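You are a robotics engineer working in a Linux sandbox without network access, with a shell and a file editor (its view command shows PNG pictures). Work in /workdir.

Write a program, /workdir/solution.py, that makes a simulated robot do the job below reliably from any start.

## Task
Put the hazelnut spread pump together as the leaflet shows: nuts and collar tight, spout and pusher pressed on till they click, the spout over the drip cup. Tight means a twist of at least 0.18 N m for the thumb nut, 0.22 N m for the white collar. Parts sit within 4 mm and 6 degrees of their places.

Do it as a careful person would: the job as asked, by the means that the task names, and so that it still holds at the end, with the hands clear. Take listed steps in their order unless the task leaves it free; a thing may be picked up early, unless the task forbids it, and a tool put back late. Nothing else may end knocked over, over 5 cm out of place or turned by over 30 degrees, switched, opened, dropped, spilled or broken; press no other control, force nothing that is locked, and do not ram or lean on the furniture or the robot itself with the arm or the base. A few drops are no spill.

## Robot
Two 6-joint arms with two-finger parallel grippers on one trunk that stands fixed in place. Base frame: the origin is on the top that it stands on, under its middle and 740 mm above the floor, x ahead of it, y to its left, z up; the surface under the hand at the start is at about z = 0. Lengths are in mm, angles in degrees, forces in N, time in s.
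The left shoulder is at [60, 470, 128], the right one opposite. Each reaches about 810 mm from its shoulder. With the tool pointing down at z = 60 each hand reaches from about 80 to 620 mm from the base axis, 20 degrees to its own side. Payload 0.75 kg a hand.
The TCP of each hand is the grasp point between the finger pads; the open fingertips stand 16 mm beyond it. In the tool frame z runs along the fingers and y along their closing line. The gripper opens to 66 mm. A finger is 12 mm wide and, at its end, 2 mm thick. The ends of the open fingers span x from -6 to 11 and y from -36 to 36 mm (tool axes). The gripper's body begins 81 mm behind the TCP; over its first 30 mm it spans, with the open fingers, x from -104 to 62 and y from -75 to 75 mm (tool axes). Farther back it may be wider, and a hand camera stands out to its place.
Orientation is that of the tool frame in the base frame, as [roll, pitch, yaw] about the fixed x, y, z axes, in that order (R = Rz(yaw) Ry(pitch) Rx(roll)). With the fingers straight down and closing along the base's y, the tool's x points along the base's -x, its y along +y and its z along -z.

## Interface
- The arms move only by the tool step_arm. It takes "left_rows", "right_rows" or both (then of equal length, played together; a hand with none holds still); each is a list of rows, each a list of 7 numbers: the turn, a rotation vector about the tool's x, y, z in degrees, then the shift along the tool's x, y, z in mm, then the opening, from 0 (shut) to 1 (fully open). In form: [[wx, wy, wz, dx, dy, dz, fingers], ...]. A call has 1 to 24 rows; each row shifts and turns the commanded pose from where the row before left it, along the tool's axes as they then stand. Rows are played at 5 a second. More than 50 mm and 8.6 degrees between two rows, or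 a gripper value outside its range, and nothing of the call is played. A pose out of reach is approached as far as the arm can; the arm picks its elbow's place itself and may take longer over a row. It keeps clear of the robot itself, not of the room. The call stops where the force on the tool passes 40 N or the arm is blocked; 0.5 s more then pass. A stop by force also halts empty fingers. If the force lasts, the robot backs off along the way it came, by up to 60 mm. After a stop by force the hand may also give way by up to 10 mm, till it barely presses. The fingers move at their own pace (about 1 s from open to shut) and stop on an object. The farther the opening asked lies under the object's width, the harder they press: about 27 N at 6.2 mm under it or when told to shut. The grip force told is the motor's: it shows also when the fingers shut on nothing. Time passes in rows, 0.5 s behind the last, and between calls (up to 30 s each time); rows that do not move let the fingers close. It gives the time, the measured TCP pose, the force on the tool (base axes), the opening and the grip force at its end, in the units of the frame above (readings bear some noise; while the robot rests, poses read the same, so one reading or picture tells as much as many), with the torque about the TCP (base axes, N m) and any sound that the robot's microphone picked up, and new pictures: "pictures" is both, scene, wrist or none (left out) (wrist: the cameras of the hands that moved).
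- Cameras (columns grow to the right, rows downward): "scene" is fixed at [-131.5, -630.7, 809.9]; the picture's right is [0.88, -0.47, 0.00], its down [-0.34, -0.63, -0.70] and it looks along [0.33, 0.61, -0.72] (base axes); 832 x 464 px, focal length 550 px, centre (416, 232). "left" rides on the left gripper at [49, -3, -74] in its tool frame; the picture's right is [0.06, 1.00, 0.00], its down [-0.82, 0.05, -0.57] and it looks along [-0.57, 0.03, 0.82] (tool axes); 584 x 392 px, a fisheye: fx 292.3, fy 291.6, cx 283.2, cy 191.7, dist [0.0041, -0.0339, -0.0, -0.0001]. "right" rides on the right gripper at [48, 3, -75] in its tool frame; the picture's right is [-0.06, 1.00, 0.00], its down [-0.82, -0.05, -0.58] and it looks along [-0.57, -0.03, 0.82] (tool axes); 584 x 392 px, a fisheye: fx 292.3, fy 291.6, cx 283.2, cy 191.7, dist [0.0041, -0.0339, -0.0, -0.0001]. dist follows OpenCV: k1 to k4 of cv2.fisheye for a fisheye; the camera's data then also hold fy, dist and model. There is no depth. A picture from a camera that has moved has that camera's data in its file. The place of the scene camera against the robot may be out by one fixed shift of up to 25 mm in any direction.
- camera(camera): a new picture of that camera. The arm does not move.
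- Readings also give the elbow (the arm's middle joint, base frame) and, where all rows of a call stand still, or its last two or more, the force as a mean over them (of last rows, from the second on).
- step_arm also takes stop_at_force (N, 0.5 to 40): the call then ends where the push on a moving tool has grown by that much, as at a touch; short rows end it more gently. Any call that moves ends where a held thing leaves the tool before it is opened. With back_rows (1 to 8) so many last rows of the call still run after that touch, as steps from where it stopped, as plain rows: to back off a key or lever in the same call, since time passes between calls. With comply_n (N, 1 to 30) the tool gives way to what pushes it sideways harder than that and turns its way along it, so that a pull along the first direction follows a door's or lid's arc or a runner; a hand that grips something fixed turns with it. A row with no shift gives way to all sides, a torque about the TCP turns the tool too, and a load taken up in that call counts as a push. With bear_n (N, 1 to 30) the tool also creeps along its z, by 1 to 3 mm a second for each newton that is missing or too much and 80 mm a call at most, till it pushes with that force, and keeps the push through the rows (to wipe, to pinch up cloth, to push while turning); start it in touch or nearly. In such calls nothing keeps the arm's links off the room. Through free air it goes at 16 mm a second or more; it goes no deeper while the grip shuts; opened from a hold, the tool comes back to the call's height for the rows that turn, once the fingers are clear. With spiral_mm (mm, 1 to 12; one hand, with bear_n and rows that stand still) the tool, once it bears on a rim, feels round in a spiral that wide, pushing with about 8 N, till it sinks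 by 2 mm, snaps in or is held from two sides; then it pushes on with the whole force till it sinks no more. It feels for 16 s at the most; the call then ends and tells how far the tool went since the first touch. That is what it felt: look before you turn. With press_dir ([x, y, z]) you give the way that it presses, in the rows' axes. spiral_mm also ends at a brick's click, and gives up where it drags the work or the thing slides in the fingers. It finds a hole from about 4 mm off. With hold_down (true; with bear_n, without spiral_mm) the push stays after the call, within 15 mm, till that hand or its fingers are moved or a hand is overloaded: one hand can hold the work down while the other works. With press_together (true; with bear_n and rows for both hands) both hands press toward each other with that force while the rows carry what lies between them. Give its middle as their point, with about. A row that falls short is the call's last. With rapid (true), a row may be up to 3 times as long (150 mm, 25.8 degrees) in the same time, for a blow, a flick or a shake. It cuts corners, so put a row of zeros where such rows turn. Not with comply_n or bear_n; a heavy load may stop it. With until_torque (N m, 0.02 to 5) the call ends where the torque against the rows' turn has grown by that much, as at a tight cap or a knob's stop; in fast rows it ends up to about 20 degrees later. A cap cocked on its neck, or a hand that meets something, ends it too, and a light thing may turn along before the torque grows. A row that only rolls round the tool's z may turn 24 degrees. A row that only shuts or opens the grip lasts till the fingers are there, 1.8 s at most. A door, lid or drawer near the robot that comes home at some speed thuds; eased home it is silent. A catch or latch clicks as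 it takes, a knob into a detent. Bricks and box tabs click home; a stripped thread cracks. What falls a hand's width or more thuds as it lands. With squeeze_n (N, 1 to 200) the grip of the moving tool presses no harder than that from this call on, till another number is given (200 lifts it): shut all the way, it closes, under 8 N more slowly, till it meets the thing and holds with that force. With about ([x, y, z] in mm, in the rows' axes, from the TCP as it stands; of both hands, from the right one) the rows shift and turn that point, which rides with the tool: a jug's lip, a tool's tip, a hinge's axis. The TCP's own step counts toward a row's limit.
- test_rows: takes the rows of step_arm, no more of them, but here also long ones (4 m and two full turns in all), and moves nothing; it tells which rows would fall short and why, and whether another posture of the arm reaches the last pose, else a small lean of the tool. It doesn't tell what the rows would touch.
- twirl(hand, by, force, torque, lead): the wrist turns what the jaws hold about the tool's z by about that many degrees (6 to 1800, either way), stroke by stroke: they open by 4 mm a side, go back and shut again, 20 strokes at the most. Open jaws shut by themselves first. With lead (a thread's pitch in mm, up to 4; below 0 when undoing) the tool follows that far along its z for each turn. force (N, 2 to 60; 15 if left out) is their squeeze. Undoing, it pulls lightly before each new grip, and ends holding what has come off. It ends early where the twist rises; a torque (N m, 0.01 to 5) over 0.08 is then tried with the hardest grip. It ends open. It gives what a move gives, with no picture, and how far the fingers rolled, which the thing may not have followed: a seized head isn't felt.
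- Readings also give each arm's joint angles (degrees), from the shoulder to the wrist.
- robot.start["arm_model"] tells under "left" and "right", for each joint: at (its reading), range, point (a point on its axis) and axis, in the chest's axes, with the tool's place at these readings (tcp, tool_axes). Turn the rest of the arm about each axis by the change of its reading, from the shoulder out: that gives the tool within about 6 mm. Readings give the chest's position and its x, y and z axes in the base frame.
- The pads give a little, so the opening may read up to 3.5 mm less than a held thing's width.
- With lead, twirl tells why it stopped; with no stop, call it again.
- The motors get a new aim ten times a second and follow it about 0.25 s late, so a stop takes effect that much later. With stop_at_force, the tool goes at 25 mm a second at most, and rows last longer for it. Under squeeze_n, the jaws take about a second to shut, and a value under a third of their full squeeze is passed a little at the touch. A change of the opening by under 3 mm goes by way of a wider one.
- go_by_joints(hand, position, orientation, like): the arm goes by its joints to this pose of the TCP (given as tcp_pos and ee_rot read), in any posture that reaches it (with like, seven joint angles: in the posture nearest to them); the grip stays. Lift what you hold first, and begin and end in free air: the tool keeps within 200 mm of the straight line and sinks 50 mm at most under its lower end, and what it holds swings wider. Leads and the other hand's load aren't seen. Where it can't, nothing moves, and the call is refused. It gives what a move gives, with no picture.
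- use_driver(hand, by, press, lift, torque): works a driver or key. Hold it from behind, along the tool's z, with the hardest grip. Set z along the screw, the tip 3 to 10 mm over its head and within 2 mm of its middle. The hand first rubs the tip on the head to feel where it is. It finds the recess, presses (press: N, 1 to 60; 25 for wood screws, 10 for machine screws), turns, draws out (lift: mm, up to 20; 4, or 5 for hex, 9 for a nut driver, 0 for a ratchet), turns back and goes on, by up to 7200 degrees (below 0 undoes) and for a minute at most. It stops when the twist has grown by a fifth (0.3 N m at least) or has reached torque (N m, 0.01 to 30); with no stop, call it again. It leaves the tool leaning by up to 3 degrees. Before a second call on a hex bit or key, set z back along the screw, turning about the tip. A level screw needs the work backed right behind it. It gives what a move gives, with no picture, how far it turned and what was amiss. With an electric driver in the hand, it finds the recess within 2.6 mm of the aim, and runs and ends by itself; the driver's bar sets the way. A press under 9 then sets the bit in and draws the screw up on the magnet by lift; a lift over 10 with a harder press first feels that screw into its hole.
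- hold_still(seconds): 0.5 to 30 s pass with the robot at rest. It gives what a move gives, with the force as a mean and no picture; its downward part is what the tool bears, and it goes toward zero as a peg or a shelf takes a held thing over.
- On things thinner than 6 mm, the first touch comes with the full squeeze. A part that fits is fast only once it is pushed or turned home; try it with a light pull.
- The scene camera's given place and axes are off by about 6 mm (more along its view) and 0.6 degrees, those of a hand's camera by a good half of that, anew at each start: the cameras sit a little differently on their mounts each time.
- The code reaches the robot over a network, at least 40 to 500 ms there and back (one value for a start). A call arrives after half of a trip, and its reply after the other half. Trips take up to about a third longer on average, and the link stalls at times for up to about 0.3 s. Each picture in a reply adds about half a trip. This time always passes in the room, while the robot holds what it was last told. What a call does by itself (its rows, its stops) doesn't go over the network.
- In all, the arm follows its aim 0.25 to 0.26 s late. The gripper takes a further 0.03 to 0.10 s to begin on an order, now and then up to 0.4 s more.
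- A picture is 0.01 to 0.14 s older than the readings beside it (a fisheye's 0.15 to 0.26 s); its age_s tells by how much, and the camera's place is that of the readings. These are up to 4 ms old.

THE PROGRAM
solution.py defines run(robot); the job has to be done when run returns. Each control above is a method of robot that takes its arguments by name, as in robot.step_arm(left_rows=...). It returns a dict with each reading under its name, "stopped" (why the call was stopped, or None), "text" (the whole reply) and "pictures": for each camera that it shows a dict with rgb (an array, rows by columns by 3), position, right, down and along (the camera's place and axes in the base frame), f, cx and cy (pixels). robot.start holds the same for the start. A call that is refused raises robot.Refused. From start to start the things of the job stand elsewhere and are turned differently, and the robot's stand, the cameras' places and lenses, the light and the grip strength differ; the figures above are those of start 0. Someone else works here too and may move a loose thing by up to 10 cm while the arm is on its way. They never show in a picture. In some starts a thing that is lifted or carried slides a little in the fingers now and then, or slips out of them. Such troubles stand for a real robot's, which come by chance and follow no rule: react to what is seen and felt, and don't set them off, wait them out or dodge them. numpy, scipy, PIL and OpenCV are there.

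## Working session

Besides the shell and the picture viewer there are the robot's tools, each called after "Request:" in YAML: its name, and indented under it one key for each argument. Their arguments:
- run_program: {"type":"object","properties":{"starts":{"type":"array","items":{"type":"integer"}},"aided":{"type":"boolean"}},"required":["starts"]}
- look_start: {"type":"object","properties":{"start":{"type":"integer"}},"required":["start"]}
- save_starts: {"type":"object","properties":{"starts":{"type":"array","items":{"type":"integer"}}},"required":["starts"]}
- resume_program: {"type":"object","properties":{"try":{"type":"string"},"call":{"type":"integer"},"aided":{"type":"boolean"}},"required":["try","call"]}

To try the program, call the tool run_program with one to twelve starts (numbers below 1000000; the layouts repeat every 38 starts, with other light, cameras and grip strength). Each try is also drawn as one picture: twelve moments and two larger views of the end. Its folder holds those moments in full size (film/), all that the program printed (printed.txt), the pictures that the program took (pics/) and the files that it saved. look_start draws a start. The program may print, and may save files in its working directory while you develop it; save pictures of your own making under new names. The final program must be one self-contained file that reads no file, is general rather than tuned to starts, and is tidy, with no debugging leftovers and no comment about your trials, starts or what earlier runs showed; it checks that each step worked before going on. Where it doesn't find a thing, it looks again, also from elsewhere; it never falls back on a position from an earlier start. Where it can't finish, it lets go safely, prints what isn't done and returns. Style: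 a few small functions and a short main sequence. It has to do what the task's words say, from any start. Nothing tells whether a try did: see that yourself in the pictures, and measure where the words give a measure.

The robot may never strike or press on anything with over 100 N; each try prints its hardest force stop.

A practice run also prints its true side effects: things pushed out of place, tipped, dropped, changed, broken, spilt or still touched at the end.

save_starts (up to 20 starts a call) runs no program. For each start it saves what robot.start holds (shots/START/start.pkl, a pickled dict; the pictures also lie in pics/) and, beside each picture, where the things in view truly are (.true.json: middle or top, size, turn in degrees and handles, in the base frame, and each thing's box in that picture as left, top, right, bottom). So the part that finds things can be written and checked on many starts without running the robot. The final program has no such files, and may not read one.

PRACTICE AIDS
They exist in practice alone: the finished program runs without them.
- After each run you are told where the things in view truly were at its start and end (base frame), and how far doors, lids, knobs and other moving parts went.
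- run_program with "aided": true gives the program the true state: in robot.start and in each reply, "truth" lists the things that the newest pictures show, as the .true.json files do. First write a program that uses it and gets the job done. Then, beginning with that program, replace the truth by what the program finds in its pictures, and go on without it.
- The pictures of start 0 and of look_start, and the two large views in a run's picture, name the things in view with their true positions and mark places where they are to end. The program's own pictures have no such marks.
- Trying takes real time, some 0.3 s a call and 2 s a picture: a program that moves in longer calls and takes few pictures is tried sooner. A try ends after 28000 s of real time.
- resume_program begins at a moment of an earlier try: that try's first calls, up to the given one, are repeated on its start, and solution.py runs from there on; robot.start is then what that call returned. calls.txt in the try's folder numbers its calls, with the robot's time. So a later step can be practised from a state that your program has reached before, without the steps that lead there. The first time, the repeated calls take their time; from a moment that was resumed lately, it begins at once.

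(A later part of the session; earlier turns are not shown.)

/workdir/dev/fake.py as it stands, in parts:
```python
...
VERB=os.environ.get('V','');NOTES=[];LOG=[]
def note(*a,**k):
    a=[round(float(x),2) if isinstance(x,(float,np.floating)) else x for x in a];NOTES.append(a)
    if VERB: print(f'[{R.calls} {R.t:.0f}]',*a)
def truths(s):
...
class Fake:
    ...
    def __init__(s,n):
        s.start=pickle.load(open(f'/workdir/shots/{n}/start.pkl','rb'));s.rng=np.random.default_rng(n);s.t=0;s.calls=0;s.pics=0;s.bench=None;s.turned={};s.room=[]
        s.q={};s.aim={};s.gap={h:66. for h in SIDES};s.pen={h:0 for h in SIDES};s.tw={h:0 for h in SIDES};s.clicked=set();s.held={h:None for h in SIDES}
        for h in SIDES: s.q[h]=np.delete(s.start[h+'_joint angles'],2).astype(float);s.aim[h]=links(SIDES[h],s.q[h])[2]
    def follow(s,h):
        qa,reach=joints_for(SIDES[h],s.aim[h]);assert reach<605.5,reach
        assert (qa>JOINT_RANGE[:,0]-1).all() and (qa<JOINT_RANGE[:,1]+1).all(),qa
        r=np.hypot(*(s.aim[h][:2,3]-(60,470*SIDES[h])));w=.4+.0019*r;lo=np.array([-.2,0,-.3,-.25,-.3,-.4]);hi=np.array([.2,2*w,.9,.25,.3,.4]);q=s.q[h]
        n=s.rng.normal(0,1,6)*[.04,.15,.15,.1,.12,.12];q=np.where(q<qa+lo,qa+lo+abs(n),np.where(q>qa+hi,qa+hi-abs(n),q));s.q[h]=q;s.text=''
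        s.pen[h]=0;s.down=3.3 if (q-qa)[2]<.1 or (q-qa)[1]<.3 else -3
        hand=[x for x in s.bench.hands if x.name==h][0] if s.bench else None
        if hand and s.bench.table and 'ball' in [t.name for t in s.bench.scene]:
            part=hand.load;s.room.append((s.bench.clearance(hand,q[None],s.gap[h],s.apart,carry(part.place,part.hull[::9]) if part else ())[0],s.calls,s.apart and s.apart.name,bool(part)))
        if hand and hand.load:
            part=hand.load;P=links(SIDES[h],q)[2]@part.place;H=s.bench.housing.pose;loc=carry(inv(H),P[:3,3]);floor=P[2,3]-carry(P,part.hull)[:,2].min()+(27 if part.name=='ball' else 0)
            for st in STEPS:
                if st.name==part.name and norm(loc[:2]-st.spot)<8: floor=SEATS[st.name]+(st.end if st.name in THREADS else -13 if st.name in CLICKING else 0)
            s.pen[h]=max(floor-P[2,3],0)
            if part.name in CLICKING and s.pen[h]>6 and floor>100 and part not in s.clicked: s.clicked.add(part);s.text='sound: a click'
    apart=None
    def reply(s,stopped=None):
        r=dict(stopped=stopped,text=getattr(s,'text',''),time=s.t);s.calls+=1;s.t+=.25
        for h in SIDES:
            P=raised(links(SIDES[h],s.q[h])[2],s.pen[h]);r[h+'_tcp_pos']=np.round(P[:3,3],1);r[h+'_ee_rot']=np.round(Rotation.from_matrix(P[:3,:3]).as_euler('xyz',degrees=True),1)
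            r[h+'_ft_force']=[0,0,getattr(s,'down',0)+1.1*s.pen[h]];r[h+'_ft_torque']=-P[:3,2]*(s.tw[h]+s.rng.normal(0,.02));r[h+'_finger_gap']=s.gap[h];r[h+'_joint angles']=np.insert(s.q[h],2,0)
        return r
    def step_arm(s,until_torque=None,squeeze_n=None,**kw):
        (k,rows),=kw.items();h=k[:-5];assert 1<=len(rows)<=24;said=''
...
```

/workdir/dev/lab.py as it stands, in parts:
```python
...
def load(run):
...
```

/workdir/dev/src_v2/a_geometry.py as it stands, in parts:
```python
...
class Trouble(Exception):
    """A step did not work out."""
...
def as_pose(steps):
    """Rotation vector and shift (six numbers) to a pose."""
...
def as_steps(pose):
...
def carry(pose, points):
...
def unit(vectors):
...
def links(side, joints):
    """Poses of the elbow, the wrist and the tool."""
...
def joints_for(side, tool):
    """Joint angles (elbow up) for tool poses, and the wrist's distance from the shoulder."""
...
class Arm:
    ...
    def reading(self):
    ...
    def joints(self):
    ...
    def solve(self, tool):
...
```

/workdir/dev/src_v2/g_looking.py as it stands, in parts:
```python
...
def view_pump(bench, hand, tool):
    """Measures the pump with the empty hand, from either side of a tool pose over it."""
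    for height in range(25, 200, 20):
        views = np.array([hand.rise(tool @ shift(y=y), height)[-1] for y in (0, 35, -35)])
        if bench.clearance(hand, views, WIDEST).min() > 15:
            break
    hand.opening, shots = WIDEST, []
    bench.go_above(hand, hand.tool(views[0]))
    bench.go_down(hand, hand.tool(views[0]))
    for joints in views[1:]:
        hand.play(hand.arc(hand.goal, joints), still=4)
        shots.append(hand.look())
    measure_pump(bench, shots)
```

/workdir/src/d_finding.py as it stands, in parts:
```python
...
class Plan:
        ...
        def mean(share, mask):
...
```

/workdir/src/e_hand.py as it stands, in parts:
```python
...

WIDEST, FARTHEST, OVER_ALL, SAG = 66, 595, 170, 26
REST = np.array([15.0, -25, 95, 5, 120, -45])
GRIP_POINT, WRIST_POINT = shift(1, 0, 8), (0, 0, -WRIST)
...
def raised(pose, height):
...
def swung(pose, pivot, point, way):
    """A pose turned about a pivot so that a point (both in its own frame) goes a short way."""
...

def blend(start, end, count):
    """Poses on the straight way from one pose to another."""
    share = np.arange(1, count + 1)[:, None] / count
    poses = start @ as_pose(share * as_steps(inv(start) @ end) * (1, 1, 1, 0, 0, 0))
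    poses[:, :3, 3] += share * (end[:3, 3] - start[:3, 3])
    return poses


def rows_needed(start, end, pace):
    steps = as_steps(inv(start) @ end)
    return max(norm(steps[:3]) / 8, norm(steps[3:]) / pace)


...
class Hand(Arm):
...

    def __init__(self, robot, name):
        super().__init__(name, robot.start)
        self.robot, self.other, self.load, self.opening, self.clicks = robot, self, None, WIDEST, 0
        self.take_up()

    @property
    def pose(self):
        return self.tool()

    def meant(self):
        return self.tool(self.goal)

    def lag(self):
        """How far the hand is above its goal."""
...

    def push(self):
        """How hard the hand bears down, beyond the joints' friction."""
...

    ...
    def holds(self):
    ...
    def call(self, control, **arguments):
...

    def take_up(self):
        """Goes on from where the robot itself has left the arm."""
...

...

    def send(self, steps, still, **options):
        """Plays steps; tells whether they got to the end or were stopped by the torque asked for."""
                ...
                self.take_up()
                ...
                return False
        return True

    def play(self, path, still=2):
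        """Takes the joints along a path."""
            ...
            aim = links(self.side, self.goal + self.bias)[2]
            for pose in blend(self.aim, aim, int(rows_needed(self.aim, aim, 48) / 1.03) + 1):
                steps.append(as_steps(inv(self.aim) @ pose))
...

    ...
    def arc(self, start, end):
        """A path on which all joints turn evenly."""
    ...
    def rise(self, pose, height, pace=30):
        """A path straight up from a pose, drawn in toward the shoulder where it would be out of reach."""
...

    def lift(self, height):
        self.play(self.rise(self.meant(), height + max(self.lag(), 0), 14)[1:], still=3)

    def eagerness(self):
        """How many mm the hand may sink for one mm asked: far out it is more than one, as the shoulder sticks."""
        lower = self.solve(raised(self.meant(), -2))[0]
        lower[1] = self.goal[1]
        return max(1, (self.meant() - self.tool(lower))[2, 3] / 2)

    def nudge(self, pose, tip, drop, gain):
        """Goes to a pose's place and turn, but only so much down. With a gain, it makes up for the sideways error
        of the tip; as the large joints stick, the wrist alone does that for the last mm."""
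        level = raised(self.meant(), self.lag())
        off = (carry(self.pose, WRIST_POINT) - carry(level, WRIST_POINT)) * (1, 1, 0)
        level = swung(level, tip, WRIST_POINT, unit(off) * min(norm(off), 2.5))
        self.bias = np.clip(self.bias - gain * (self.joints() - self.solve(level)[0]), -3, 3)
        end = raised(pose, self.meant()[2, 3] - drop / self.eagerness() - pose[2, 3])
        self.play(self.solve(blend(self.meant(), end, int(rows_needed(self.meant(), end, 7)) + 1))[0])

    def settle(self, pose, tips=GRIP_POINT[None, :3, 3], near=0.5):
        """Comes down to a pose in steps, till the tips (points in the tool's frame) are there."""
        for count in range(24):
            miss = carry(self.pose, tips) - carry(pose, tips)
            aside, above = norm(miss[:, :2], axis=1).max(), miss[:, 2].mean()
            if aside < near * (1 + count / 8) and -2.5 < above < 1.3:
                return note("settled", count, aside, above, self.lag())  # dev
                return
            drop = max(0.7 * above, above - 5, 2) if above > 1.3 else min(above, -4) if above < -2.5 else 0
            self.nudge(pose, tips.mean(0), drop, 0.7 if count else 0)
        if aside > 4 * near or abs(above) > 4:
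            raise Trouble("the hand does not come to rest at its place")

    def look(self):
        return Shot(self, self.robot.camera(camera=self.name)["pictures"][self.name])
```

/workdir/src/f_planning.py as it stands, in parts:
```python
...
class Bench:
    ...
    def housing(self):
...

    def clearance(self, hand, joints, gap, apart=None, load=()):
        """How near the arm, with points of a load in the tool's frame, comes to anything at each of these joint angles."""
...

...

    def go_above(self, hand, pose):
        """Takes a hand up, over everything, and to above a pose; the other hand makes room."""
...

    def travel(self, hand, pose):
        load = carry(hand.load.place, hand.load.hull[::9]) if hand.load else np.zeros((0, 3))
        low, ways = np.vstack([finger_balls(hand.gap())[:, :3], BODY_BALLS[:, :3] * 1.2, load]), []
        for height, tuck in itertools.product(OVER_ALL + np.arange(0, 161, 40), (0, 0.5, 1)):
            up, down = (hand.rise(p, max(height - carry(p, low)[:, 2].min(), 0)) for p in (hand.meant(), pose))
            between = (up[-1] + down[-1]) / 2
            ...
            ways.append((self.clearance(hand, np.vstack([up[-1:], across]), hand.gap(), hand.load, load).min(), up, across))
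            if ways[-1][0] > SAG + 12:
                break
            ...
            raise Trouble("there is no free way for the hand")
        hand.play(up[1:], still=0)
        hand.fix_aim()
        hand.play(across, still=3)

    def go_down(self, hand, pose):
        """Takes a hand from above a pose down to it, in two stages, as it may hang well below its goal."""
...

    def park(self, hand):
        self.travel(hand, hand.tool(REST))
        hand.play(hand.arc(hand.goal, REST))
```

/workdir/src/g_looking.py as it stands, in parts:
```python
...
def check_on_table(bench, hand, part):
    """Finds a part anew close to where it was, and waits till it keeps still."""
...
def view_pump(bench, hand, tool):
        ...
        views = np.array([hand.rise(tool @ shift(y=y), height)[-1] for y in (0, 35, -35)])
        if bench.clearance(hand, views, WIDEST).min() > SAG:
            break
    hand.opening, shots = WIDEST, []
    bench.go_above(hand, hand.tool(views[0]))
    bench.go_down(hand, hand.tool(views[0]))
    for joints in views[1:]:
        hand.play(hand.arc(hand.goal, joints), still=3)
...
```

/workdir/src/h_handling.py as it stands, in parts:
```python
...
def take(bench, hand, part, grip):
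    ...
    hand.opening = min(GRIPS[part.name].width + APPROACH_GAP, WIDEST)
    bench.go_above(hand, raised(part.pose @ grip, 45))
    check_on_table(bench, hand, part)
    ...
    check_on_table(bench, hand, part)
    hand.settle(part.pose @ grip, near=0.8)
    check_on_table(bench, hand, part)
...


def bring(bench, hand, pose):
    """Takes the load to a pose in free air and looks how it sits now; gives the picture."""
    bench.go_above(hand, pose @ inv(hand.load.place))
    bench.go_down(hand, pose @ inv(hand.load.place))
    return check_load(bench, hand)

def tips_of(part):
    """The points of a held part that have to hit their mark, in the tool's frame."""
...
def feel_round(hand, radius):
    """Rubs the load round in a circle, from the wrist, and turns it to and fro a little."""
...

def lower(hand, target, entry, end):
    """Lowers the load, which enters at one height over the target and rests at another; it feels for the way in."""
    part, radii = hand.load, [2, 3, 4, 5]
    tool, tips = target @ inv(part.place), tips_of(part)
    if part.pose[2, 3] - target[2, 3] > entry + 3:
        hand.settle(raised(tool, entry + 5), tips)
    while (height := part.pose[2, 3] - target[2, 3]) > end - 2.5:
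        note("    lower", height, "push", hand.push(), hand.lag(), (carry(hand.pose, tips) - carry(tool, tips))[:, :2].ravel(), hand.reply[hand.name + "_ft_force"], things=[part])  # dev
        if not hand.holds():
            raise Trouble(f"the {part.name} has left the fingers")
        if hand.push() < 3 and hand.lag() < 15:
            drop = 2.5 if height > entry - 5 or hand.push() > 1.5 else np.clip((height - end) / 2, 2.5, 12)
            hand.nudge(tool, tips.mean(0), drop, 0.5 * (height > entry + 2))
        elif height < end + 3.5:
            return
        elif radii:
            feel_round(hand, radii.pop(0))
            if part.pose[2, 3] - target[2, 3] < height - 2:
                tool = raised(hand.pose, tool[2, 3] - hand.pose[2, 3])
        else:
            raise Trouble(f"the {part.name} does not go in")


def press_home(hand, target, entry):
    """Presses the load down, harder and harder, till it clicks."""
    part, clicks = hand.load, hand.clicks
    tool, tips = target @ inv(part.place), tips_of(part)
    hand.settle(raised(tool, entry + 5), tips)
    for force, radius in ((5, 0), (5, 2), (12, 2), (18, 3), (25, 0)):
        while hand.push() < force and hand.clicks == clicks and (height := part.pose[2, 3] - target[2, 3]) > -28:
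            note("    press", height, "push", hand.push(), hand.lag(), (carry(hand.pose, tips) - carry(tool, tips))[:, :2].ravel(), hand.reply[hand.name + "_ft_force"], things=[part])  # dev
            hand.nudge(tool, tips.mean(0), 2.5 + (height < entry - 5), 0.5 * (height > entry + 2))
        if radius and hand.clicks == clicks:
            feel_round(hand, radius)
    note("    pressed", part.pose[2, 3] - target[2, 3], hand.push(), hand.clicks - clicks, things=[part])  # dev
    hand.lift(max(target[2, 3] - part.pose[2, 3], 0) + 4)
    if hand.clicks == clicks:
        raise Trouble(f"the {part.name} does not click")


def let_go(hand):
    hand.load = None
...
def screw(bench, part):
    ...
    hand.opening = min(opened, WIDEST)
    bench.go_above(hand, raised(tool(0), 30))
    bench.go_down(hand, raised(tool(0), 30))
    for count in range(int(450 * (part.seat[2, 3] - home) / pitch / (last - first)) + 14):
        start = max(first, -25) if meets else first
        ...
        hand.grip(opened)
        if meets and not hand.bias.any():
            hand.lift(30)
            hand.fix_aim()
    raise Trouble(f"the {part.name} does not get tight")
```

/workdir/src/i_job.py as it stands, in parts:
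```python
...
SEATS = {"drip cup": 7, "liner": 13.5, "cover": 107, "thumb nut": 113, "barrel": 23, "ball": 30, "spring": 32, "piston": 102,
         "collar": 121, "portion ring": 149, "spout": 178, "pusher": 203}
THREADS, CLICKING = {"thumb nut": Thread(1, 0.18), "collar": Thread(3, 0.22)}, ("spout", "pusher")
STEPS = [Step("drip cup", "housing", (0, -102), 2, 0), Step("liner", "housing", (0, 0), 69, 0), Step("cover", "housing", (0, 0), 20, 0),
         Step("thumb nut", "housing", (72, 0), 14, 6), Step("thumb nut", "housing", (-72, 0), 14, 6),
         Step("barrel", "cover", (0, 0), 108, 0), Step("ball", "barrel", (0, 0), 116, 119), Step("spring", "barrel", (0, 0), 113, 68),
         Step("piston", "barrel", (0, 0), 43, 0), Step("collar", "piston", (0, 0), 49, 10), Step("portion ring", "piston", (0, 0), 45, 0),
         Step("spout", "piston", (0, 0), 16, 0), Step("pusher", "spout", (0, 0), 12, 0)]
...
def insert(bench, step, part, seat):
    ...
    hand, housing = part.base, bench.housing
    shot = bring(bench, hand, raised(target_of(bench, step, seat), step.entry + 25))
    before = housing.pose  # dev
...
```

```bash
cd /workdir; cp -r src dev/src_v3; python3 - <<'E'
import re
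def sub(f,a,b,n=1):
    s=open(f).read();assert s.count(a)>=1,(f,a);open(f,'w').write(s.replace(a,b) if n==0 else s.replace(a,b,n))
def between(f,a,b,new):
    s=open(f).read();i=s.index(a);j=s.index(b,i) if b else len(s);open(f,'w').write(s[:i]+new+s[j:])
f='src/e_hand.py'
sub(f,"WIDEST, FARTHEST, OVER_ALL, SAG = 66, 595, 170, 26\n","""WIDEST, FARTHEST, OVER_ALL = 66, 595, 170
SLACK = 3.2  # how far the shoulder may hang behind its aim at most
STIFFNESS = np.array([4, 4, 4, 1.5, 1.5, 1.5])  # N m a degree
""")
between(f,"        self.robot, self.other, self.load","    @property","""        self.robot, self.other, self.load, self.opening, self.clicks = robot, self, None, WIDEST, 0
        self.aim = self.reading()
        self.start_anew()

""")
between(f,"    def lag(self):","    def push","")
between(f,"    def take_up(self):","    def send",'''    def start_anew(self):
        """Goes on from where the hand is, with a bias that keeps it from hanging below its goal."""
        self.goal, self.bias, self.slack = self.joints(), np.array([0, -SLACK, 0, 0, 0, 0]), SLACK

    def fix_aim(self):
        """Gives the arm its commanded pose outright, as rows only change it. To be done in free air."""
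        aim = links(self.side, self.goal + self.bias)[2]
        angles = Rotation.from_matrix(aim[:3, :3]).as_euler("xyz", degrees=True)
        with contextlib.suppress(self.robot.Refused):
            self.call("go_by_joints", hand=self.name, position=aim[:3, 3].tolist(), orientation=angles.tolist(),
                      like=self.reply[self.name + "_joint angles"])
            self.aim = aim

''')
between(f,"                self.take_up()\n","        return True",'''                self.aim, self.other.aim, self.goal = self.reading(), self.other.reading(), self.joints()
                if "torque" not in why:
                    raise Trouble(why)
                self.play([self.goal], still=0)
                return False
''')
between(f,"    def lift(self, height):","    def look",'''    def lift(self, height):
        self.start_anew()
        self.play(self.rise(self.pose, height, 14)[1:], still=3)

    def nudge(self, pose, tip, drop, gain, force=0):
        """Goes so far down, or bears down so much harder. With a gain, it also makes up for the error of the tip (a point
        in the tool's frame) sideways from a pose; as the large joints stick, the wrist alone does that for the last mm."""
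        now, here = self.joints(), self.pose
        level = raised(pose, (carry(here, tip) - carry(pose, tip))[2])
        off = (carry(here, WRIST_POINT) - carry(level, WRIST_POINT)) * (1, 1, 0)
        level = swung(level, tip, WRIST_POINT, unit(off) * min(norm(off), 2.5))
        end = self.solve(raised(blend(here, level, [gain])[0], -drop))[0]
        levers = (carry(here, tip) - carry(self.tool(now + np.eye(6)), [tip])[:, 0])[:, 2] / np.radians(1000)
        self.bias += self.goal - now + force * levers / STIFFNESS
        if abs(end[1] - now[1]) > 0.1 and self.push() < 3:
            self.bias[1] = min(self.bias[1], -self.slack) if end[1] < now[1] else max(self.bias[1], -0.8)
        self.play(np.linspace(now, end, int(rows_needed(here, self.tool(end), 7)) + 2)[1:])
        if self.joints()[1] < now[1] - 0.1:
            self.slack = (self.joints() - self.goal - self.bias)[1]

    def settle(self, pose, tips=GRIP_POINT[None, :3, 3], near=0.5):
        """Comes down to a pose in steps, till the tips (points in the tool's frame) are there."""
        for count in range(24):
            miss = carry(self.pose, tips) - carry(pose, tips)
            aside, above = norm(miss[:, :2], axis=1).max(), miss[:, 2].mean()
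            note("      settle", count, miss.mean(0), as_steps(inv(pose) @ self.pose)[:3], self.joints() - self.goal - self.bias, self.push(), quiet=True)  # dev
            if aside < near * (1 + count / 8) and -2.5 < above < 1.3:
                return note("settled", count, aside, above, as_steps(inv(pose) @ self.pose)[:3])  # dev
                return
            drop = max(0.7 * above, above - 8, 2) if above > 1.3 else min(above, -4) if above < -2.5 else 0
            self.nudge(pose, tips.mean(0), drop, 1 if drop > 6 else 0.7)
        if aside > 4 * near or abs(above) > 4:
            raise Trouble("the hand does not come to rest at its place")

''')
between(f,"def blend(","def rows_needed",'''def blend(start, end, shares):
    """Poses on the straight way from one pose to another."""
    poses = start @ as_pose(np.outer(shares, as_steps(inv(start) @ end) * (1, 1, 1, 0, 0, 0)))
    poses[:, :3, 3] += np.outer(shares, end[:3, 3] - start[:3, 3])
    return poses


''')
sub(f,"blend(self.aim, aim, int(rows_needed(self.aim, aim, 48) / 1.03) + 1)","blend(self.aim, aim, np.linspace(0, 1, int(rows_needed(self.aim, aim, 48) / 1.03) + 2)[1:])")
f='src/f_planning.py'
sub(f,"SAG + 12","25")
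sub(f,"        load = carry(hand.load.place","        hand.start_anew()\n        load = carry(hand.load.place")
sub(f,"for p in (hand.meant(), pose)","for p in (hand.pose, pose)")
sub(f,"        hand.play(up[1:], still=0)\n        hand.fix_aim()\n        hand.play(across, still=3)\n","        hand.play(up[1:], still=0)\n        hand.fix_aim()\n        return across\n")
between(f,"    def go_above(","    def travel",'''    def go_to(self, hand, pose):
        """Takes a hand to a pose, or somewhat above it, over everything; the other hand makes room."""
        if abs(hand.other.goal - REST).max() > 1:
            self.park(hand.other)
        across = self.way_across(hand, pose)
        hand.play(np.vstack([across, hand.rise(pose, max(hand.tool(across[-1])[2, 3] - pose[2, 3], 0))[-2::-1]]), still=3)

''')
sub(f,"    def travel(self, hand, pose):\n",'    def way_across(self, hand, pose):\n        """Takes a hand up; gives its path from there to above a pose."""\n')
between(f,"    def go_down(",None,'''    def park(self, hand):
        across = self.way_across(hand, hand.tool(REST))
        hand.play(np.vstack([across, hand.arc(across[-1], REST)]))
''')
f='src/g_looking.py'
sub(f,".min() > SAG:",".min() > 15:")
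sub(f,"    bench.go_above(hand, hand.tool(views[0]))\n    bench.go_down(hand, hand.tool(views[0]))\n","    bench.go_to(hand, hand.tool(views[0]))\n")
f='src/h_handling.py'
between(f,"    bench.go_above(hand, raised(part.pose @ grip, 45))","    hand.settle(part.pose @ grip, near=0.8)",'''    bench.go_to(hand, raised(part.pose @ grip, 40))
    check_on_table(bench, hand, part)
''')
sub(f,"    bench.go_above(hand, pose @ inv(hand.load.place))\n    bench.go_down(hand, pose @ inv(hand.load.place))\n","    bench.go_to(hand, pose @ inv(hand.load.place))\n")
sub(f,"    bench.go_above(hand, raised(tool(0), 30))\n    bench.go_down(hand, raised(tool(0), 30))\n","    bench.go_to(hand, raised(tool(0), 25))\n")
sub(f,"""        if meets and not hand.bias.any():
            hand.lift(30)
            hand.fix_aim()
""","")
between(f,"def lower(","def let_go",'''def lower(hand, target, entry, end):
    """Lowers the load, which enters at one height over the target and rests at another; it feels for the way in."""
    part, radii, heights = hand.load, [2, 3, 4, 5], []
    tool, tips = target @ inv(part.place), tips_of(part)
    if part.pose[2, 3] - target[2, 3] > entry + 3:
        hand.settle(raised(tool, entry + 5), tips)
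    while (height := part.pose[2, 3] - target[2, 3]) > end - 2.5:
        note("    lower", height, "push", hand.push(), (carry(hand.pose, tips) - carry(tool, tips))[:, :2].ravel(), as_steps(inv(tool) @ hand.pose)[:3], hand.joints() - hand.goal - hand.bias, hand.reply[hand.name + "_ft_force"], things=[part])  # dev
        if not hand.holds():
            raise Trouble(f"the {part.name} has left the fingers")
        heights.append(height)
        if hand.push() < 3 and sum(h < height + 2 for h in heights) < 8:
            drop = 2.5 if height > entry - 5 or hand.push() > 1.5 else np.clip((height - end) / 2, 2.5, 12)
            hand.nudge(tool, tips.mean(0), drop, 0.5 * (height > entry + 2))
        elif height < end + 3.5:
            return
        elif radii:
            feel_round(hand, radii.pop(0))
            heights.clear()
            if part.pose[2, 3] - target[2, 3] < height - 2:
                tool = raised(hand.pose, tool[2, 3] - hand.pose[2, 3])
        else:
            raise Trouble(f"the {part.name} does not go in")


def press_home(hand, target, entry):
    """Presses the load down, harder and harder, till it clicks."""
    part, clicks, before = hand.load, hand.clicks, np.inf
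    tool, tips = target @ inv(part.place), tips_of(part)
    hand.settle(raised(tool, entry + 5), tips)
    for force, radius in ((4, 2), (12, 2), (20, 3), (28, 0)):
        while hand.push() < force and hand.clicks == clicks and (height := part.pose[2, 3] - target[2, 3]) > -28:
            note("    press", height, "push", hand.push(), (carry(hand.pose, tips) - carry(tool, tips))[:, :2].ravel(), as_steps(inv(tool) @ hand.pose)[:3], hand.joints() - hand.goal - hand.bias, hand.reply[hand.name + "_ft_force"], things=[part])  # dev
            blocked, before = height > before - 1 and hand.push() > 2, height
            hand.nudge(tool, tips.mean(0), 0.5 if blocked else 2.5, 0.5 * (height > entry + 2), 2 * blocked)
        if radius and hand.clicks == clicks:
            feel_round(hand, radius)
    note("    pressed", part.pose[2, 3] - target[2, 3], hand.push(), hand.clicks - clicks, things=[part])  # dev
    hand.ease(target[2, 3] - part.pose[2, 3])
    if hand.clicks == clicks:
        raise Trouble(f"the {part.name} does not click")


''')
sub(f,"    hand.ease(target[2, 3] - part.pose[2, 3])\n","""    while hand.push() > 1 and part.pose[2, 3] < target[2, 3] + 2:
        hand.nudge(tool, tips.mean(0), -3, 0, -hand.push() / 2)
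        note("    ease", part.pose[2, 3] - target[2, 3], hand.push(), things=[part])  # dev
""")
f='src/i_job.py'
sub(f,"step.entry + 25))","step.entry + 18))")

f='dev/fake.py'
between(f,"    def follow(s,h):","    apart=None",'''    def follow(s,h):
        qa,reach=joints_for(SIDES[h],s.aim[h]);assert reach<605.5,reach
        assert (qa>JOINT_RANGE[:,0]-4).all() and (qa<JOINT_RANGE[:,1]+1).all(),qa
        r=np.hypot(*(s.aim[h][:2,3]-(60,470*SIDES[h])));w=(.4+.0019*r)*FR;lo=np.array([-.2,0.2,-.3,-.25,-.3,-.4]);hi=np.array([.2,2*w,.9*FR,.25,.3,.4]);q0=s.q[h]
        n=abs(s.rng.normal(0,1,6))*[.04,.15,.15,.1,.12,.12];s.text=''
        def move(a): return np.where(q0<a+lo,a+lo+n,np.where(q0>a+hi,a+hi-n,q0))
        q=move(qa);s.F[h]=0
        hand=[x for x in s.bench.hands if x.name==h][0] if s.bench else None
        if hand and hand.load:
            part=hand.load;P=links(SIDES[h],q)[2]@part.place;H=s.bench.housing.pose;loc=carry(inv(H),P[:3,3]);floor=P[2,3]-carry(P,part.hull)[:,2].min()+(27 if part.name=='ball' else 0);soft=0
            for st in STEPS:
                if st.name==part.name and norm(loc[:2]-st.spot)<10: floor=SEATS[st.name]+(st.end if st.name in THREADS else 3 if st.name in CLICKING and part not in s.clicked else 0);soft=st.name in CLICKING
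            def z(q): return (links(SIDES[h],q)[2]@part.place)[...,2,3]
            if P[2,3]<floor:
                lev=(z(q)-z(q+np.eye(6)))/np.radians(1000);a,b=0,60
                for _ in range(14):
                    F=(a+b)/2;q=move(qa-F*lev/STIFFNESS);a,b=(F,b) if z(q)<floor-soft*np.clip(2*(F-3),0,13) else (a,F)
                s.F[h]=F
                if soft and F>14 and part not in s.clicked: s.clicked.add(part);s.text='sound: a click'
        s.q[h]=q;s.down=3.3 if (q-qa)[2]<.1 or (q-qa)[1]<.5 else -3
        if hand and s.bench.table and 'ball' in [t.name for t in s.bench.scene] and s.calls%1==0 and not hand.load and ROOM:
            s.room.append((s.bench.clearance(hand,q[None],s.gap[h],s.apart)[0],s.calls,s.apart and s.apart.name,False))
''')
sub(f,"s.pen={h:0 for h in SIDES}","s.F={h:0 for h in SIDES}")
sub(f,"P=raised(links(SIDES[h],s.q[h])[2],s.pen[h])","P=links(SIDES[h],s.q[h])[2]")
sub(f,"1.1*s.pen[h]]","s.F[h]]")
sub(f,"VERB=","FR=float(os.environ.get('FR',1));ROOM=os.environ.get('ROOM','');VERB=")
sub(f,"NOTES.append(a)\n    if VERB:","NOTES.append(a)\n    if VERB=='2' or VERB and not k.get('quiet'):")
E
grep -n "lag\|SAG\|take_up\|go_down\|go_above\|\.travel" src/*.py; cd dev; (OMP_NUM_THREADS=1 V=2 timeout 300 python3 fake.py 0 > /tmp/f0.txt 2>&1; tail -3 /tmp/f0.txt; grep -n "rest\|==" /tmp/f0.txt | cut -c1-60)
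```

```text
[752 1452]     ease -2.33 -2.34
[754 1456]   pump 0.6 [ 0.  0.  0. -0.  0.  0.]
0 T 1466 calls 760 pics 157 cpu 32 settle 3.0/6 room [] | drip 2.0l8 53s | line 1.4l0 65s | cove 1.1l8 58s | thum 2.1l24 sr-150:150/0 219s | thum 0.8l0 sl-150:150/0 217s | barr 1.7l24 70s | ball 3.4r24 57s | spri 2.9r24 60s | pist 2.2l32 69s | coll 3.5r24 sl-150:150/3 188s | port 3.4r24 73s | spou 2.5l16 FERRY 139s | push 3.6r32 83s
1:[32 104] == drip cup 1.98 left (array([ 23.2,  -1.5, 136.2
28:[59 157] == liner 1.45 left (array([44.3, 14.6, 98.3,  0.
64:[95 222] == cover 1.1 left (array([ 78.3,   5. , 126.4,  
95:[126 280] == thumb nut 2.1 left (array([ 46.2, -23.5, 161
186:[241 500] == thumb nut 0.8 left (array([ 72.6,  -9.9, 14
279:[357 717] == barrel 1.73 left (array([ 78.5,   9.8, 100.
321:[399 787] == ball 3.37 right (array([ 32.8, -10.2, 143.2
346:[428 844] == spring 2.85 right (array([ 16.9, -39.4, 158
378:[461 904] == piston 2.23 left (array([81.7, 41.9, 58.2, 
413:[499 973] == collar 3.52 right (array([ 77.3, -12.7, 151
490:[600 1161] == portion ring 3.38 right (array([105.5, -10
527:[639 1234] == ferry spout right [150.   46.7   0. ] lean
546:[659 1276] == spout 2.49 left (array([ 83.8,  29.8,  88.
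590:[711 1373] == pusher 3.63 right (array([ 51.7, -16.7, 15
```

```bash
cd /workdir/dev; sed -n '279,320p;546,590p' /tmp/f0.txt | cut -c1-150 | sed 's/np.float64//g'
```

```text
[357 717] == barrel 1.73 left (array([ 78.5,   9.8, 100.4,   0.3,  45.7,  -0.6]), (431.7558983604691)) (array([52.8, 21.8, 78.2,  0.6, 56. ,
[362 726]   pump 0.6 [ 0.  0.  0. -0.  0.  0.]
[362 726]   pump 0.6 [ 0.  0.  0. -0.  0.  0.]
[365 732]   on table 0.6 [0. 0. 0.]
[365 732]       settle 0 [ 2.1  0.6 53. ] [-0.3 -1.6 -0.2] [-0.2  1.8 -0.2 -0.2 -0.   0.2] -0.2
[366 734]       settle 1 [-0.2  0.5 11.7] [ 0.2 -0.9 -0.2] [-0.2  0.3 -0.2 -0.1  0.2  0.2] -0.2
[367 736]       settle 2 [-0.5  0.   4.2] [ 0.2 -0.6 -0.2] [-0.2  0.3 -0.3 -0.   0.4  0.4] -0.2
[368 737]       settle 3 [-0.4 -0.6  0. ] [ 0.2 -0.6  0. ] [-0.2  0.4 -0.2  0.1  0.1  0.3] -0.2
[368 737] settled 3 0.69 0.01 [ 0.2 -0.6  0. ]
[368 738]   on table 0.6 [0. 0. 0.]
[370 742]   load 0.6 40.5 [ 0.  0.  0.  0. -0.  0.]
[373 748]   load 0.6 40.5 [ 0.  0.  0.  0. -0.  0.]
[373 748]   over 0.6 [ 0.  0.  0. -0.  0.  0.]
[373 748]       settle 0 [-1.6 -0.2 24. ] [-0.  -1.  -0.1] [ 0.2  2.2 -0.3 -0.1  0.3  0.3] -0.2
[374 750]       settle 1 [-0.2  0.5  5.9] [-0.1 -0.3 -0.1] [ 0.2  2.2 -0.1 -0.1  0.2  0.4] -0.2
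[375 751]       settle 2 [0.2 0.2 7.5] [-0.2 -0.9  0.1] [ 0.2  2.7 -0.3 -0.2  0.3  0.3] -0.2
[376 752]       settle 3 [-0.1 -0.2  2.9] [-0.1 -0.8  0. ] [ 0.2  0.5  0.1 -0.2  0.   0.4] -0.2
[377 754]       settle 4 [ 0.1 -0.1  2.9] [-0.1 -0.8  0. ] [ 0.2  0.3  0.1 -0.2 -0.1  0.4] -0.2
[378 755]       settle 5 [0.3 0.1 1.5] [-0.1 -0.6  0. ] [ 0.2  0.3  0.1 -0.2 -0.   0.4] -0.2
[379 756]       settle 6 [ 0.2 -0.  -0.6] [-0.1 -0.4  0. ] [ 0.2  0.4 -0.1 -0.3  0.1  0.4] -0.2
[379 756] settled 6 0.22 -0.58 [-0.1 -0.4  0. ]
[379 756]     lower 112.42 push -0.2 [ 0.2 -0. ] [-0.1 -0.4  0. ] [ 0.2  0.4 -0.1 -0.3  0.1  0.4] [0, 0, 3.3]
[380 758]     lower 110.42 push -0.2 [-0.2 -0.1] [-0.  -0.4  0. ] [ 0.2  2.7 -0.2 -0.2  0.2  0.4] [0, 0, 3.3]
[381 759]     lower 107.52 push -0.2 [ 0.2 -0.6] [-0.  -0.4  0. ] [ 0.2  2.8 -0.3 -0.2  0.1  0.4] [0, 0, 3.3]
[382 760]     lower 103.91 push -0.2 [-0.4  0.2] [ 0.  -0.2  0.1] [ 0.2  2.8 -0.1 -0.1  0.2  0.2] [0, 0, 3.3]
[383 762]     lower 101.81 push -0.2 [-0.1 -0.2] [ 0.  -0.3  0.1] [ 0.2  2.8 -0.1 -0.1  0.1  0.2] [0, 0, 3.3]
[384 763]     lower 90.91 push -0.2 [-0.4  0.1] [-0.  -0.3  0. ] [ 0.2  2.7 -0.2 -0.2  0.3  0.4] [0, 0, 3.3]
[385 765]     lower 78.31 push -0.2 [ 0.3 -0.2] [-0.1 -0.3  0.1] [ 0.2  2.9 -0.4 -0.2  0.3  0.3] [0, 0, 3.3]
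[386 766]     lower 66.31 push -0.2 [-0.4  0.7] [-0.1 -0.2  0.1] [ 0.2  2.7 -0.2 -0.2  0.3  0.3] [0, 0, 3.3]
[387 768]     lower 55.02 push -0.2 [ 0.2 -0. ] [-0.1 -0.4  0. ] [ 0.2  2.7 -0.2 -0.3  0.2  0.4] [0, 0, 3.3]
[388 770]     lower 42.21 push -0.2 [-0.3  0.8] [-0.1 -0.3  0.1] [ 0.2  2.6  0.  -0.2  0.1  0.3] [0, 0, 3.3]
[389 771]     lower 33.33 push -0.2 [0.2 0.1] [-0.1 -0.6  0.1] [ 0.2  0.6 -0.1 -0.2  0.2  0.3] [0, 0, 3.3]
[390 773]     lower 24.25 push -0.2 [ 1.  -1.1] [-0.1 -1.   0.1] [ 0.2  0.4 -0.3 -0.2  0.1  0.3] [0, 0, 3.3]
[391 774]     lower 12.95 push -0.2 [ 0.5 -0.2] [-0.1 -0.9  0. ] [ 0.2  0.3 -0.3 -0.3  0.3  0.4] [0, 0, 3.3]
[392 776]     lower 7.05 push -0.2 [ 0.4 -0.8] [-0.1 -1.   0.1] [ 0.2  0.2 -0.3 -0.2  0.3  0.3] [0, 0, 3.3]
[393 777]     lower 2.35 push -0.2 [ 0.2 -0.3] [-0.1 -0.9  0.1] [ 0.2  0.3 -0.1 -0.2  0.2  0.3] [0, 0, 3.3]
[394 778]     lower 0.05 push -0.2 [ 0.2 -0.4] [-0.1 -0.9  0.1] [ 0.2  0.3 -0.2 -0.2  0.3  0.3] [0, 0, 3.3]
[395 780]     lower 0.19 push 0.65 [ 1.7 -2.4] [-0.1 -1.4  0.1] [ 0.2  0.2 -0.4 -0.2  0.1  0.3] [0, 0, 4.145947265625]
[396 781]     lower 0.02 push 2.63 [ 2.8 -3.8] [-0.1 -1.8  0.1] [ 0.2  0.  -0.5 -0.2 -0.1  0.3] [0, 0, 6.130810546875]
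[397 782]     lower -0.02 push 10.08 [ 4.4 -5.9] [-0.1 -2.3  0.1] [ 0.2 -0.  -0.7 -0.2 -0.3  0.3] [0, 0, 13.579541015625]
[397 783]   load 0.6 40.5 [ 0.  0.  0.  0. -0.  0.]
[399 787]   pump 0.6 [ 0.  0.  0. -0.  0.  0.]
[659 1276] == spout 2.49 left (array([ 83.8,  29.8,  88.3, -13. ,  72.5, 133.9]), (474.1876036587694)) (array([54.6, 27.9, 56.5, -4.3, 80.2,
[668 1295]   pump 0.6 [ 0.  0.  0. -0.  0.  0.]
[668 1295]   pump 0.6 [ 0.  0.  0. -0.  0.  0.]
[672 1305]   on table 0.6 [0. 0. 0.]
[672 1305]       settle 0 [ 0.7 -2.5 62.2] [ 2.   1.9 -0.4] [-0.1  0.2  0.   0.2  0.1 -0.4] -0.2
[673 1307]       settle 1 [-0.  -0.8  9.1] [ 0.5  0.6 -0.1] [-0.2  0.2 -0.2  0.3  0.3 -0.4] -0.2
[674 1309]       settle 2 [0.2 0.4 2.3] [ 0.3  0.3 -0. ] [-0.2  0.3 -0.2  0.2  0.3 -0.3] -0.2
[675 1310]       settle 3 [ 0.2 -0.6  0.3] [ 0.4  0.4 -0. ] [-0.2  0.3 -0.3  0.2  0.2 -0.3] -0.2
[675 1310] settled 3 0.63 0.33 [ 0.4  0.4 -0. ]
[675 1311]   on table 0.6 [0. 0. 0.]
[677 1315]   load 0.6 26.5 [ 0.  0.  0.  0. -0.  0.]
[680 1324]   load 0.6 26.5 [ 0.  0.  0.  0. -0.  0.]
[680 1324]   over 0.6 [ 0.  0.  0. -0.  0.  0.]
[680 1324]       settle 0 [-1.5  1.  21.1] [-0.  -0.7  0.3] [ 0.2  2.5 -0.2 -0.2  0.3 -0.2] -0.2
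[681 1325]       settle 1 [-0.8  0.8  8.9] [-0.  -0.8 -0.1] [ 0.2  2.8 -0.  -0.3  0.3 -0.1] -0.2
[682 1327]       settle 2 [ 0.5 -0.5  5.2] [ 0.2 -1.  -0.1] [ 0.2  0.7 -0.3 -0.2  0.3 -0.1] -0.2
[683 1328]       settle 3 [0.  0.2 0.6] [ 0.1 -0.6 -0.1] [ 0.2  0.7 -0.1 -0.2  0.2  0. ] -0.2
[683 1328] settled 3 0.21 0.62 [ 0.1 -0.6 -0.1]
[683 1328]     press 21.62 push -0.2 [0.  0.2] [ 0.1 -0.6 -0.1] [ 0.2  0.7 -0.1 -0.2  0.2  0. ] [0, 0, 3.3]
[684 1330]     press 19.82 push -0.2 [-0.   0.1] [ 0.1 -0.7  0. ] [ 0.2  2.7 -0.1 -0.3  0.2 -0. ] [0, 0, 3.3]
[685 1331]     press 17.52 push -0.2 [ 0.2 -0.3] [ 0.1 -0.7  0. ] [ 0.2  2.8 -0.2 -0.3  0.2 -0. ] [0, 0, 3.3]
[686 1332]     press 16.53 push -0.2 [ 0.2 -0.4] [ 0.2 -0.9  0. ] [ 0.2  2.7 -0.2 -0.2  0.2 -0. ] [0, 0, 3.3]
[687 1334]     press 13.13 push -0.2 [ 0.3 -0.5] [ 0.2 -0.8  0.1] [ 0.1  2.8 -0.2 -0.2  0.2 -0.2] [0, 0, 3.3]
[688 1335]     press 9.82 push -0.2 [ 0.3 -0.4] [ 0.1 -0.7  0.1] [ 0.2  2.8 -0.2 -0.3  0.2 -0.1] [0, 0, 3.3]
[689 1336]     press 7.32 push -0.2 [ 0.3 -0.4] [ 0.1 -0.7  0.1] [ 0.2  2.8 -0.2 -0.3  0.2 -0.1] [0, 0, 3.3]
[690 1338]     press 3.62 push -0.2 [-0.3  0.2] [ 0.1 -0.5  0.2] [ 0.2  2.8  0.  -0.3  0.2 -0.2] [0, 0, 3.3]
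[691 1339]     press 4.03 push -0.2 [ 0.2 -0.5] [ 0.3 -0.9  0.2] [ 0.2  2.7 -0.2 -0.2  0.1 -0.3] [0, 0, 3.3]
[692 1340]     press 3.04 push 0.66 [ 0.4 -0.9] [ 0.3 -1.1  0.2] [ 0.2  2.6 -0.4 -0.2  0.2 -0.2] [0, 0, 4.160595703125]
[693 1342]     press 3.05 push 0.96 [ 0.5 -1.1] [ 0.4 -1.4  0.2] [ 0.2  2.4 -0.5 -0.2  0.2 -0.3] [0, 0, 4.460888671875]
[694 1343]     press 1.96 push 3.34 [ 0.9 -1.6] [ 0.5 -1.7  0.3] [ 0.2  2.3 -0.5 -0.2 -0.  -0.4] [0, 0, 6.841259765625]
[695 1344]     press 1.96 push 3.31 [ 0.5 -1.1] [ 0.5 -1.8  0.3] [ 0.2  2.1 -0.7 -0.2  0.2 -0.4] [0, 0, 6.811962890625]
[697 1350]     press 0.27 push 4.16 [ 2.  -0.7] [ 0.5 -1.9 -0.6] [-0.   1.8 -0.6 -0.1 -0.3  0.3] [0, 0, 7.661572265625]
[698 1351]     press -1.64 push 5.14 [ 1.9 -0.5] [ 0.4 -1.8 -0.6] [ 0.   1.9 -0.8 -0.2  0.   0.3] [0, 0, 8.635693359375]
[699 1353]     press -4.44 push 6.51 [ 2.  -0.8] [ 0.5 -1.8 -0.5] [ 0.   2.  -0.9 -0.2  0.   0.2] [0, 0, 10.005322265625]
[700 1354]     press -5.53 push 7.08 [ 1.9 -0.7] [ 0.6 -2.  -0.5] [-0.   1.7 -0.7 -0.1 -0.1  0.2] [0, 0, 10.576611328125]
[701 1355]     press -6.92 push 7.76 [ 2.  -0.8] [ 0.6 -2.1 -0.5] [ 0.   1.7 -0.8 -0.2 -0.1  0.2] [0, 0, 11.257763671875]
[702 1357]     press -8.32 push 8.46 [ 2.2 -1.3] [ 0.7 -2.3 -0.4] [-0.   1.6 -0.9 -0.1 -0.1  0.1] [0, 0, 11.960888671875]
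[703 1358]     press -9.41 push 8.99 [ 2.4 -1.4] [ 0.7 -2.4 -0.4] [ 0.   1.6 -1.1 -0.2 -0.   0.1] [0, 0, 12.488232421875]
[704 1360]     press -9.59 push 9.11 [ 2.5 -1.6] [ 0.8 -2.8 -0.3] [ 0.   1.3 -1.  -0.1 -0.3  0. ] [0, 0, 12.612744140625]
[706 1365]     press -8.58 push 8.59 [ 2.  -1.2] [ 0.8 -3.  -0.6] [ 0.   0.7 -0.9 -0.2 -0.5  0.3] [0, 0, 12.092724609375]
[707 1367]     pressed -9.99 7.8 1
[708 1368]     ease -10.2 7.92
[709 1369]     ease -6.81 -0.08
[711 1373]   pump 0.6 [ 0.  0.  0. -0.  0.  0.]
[711 1373] == pusher 3.63 right (array([ 51.7, -16.7, 159.9,  62.3,  18.7, -89.2]), (164.02079893986914)) (array([58.2, 28.2, 55.8, -4.2, 64
```

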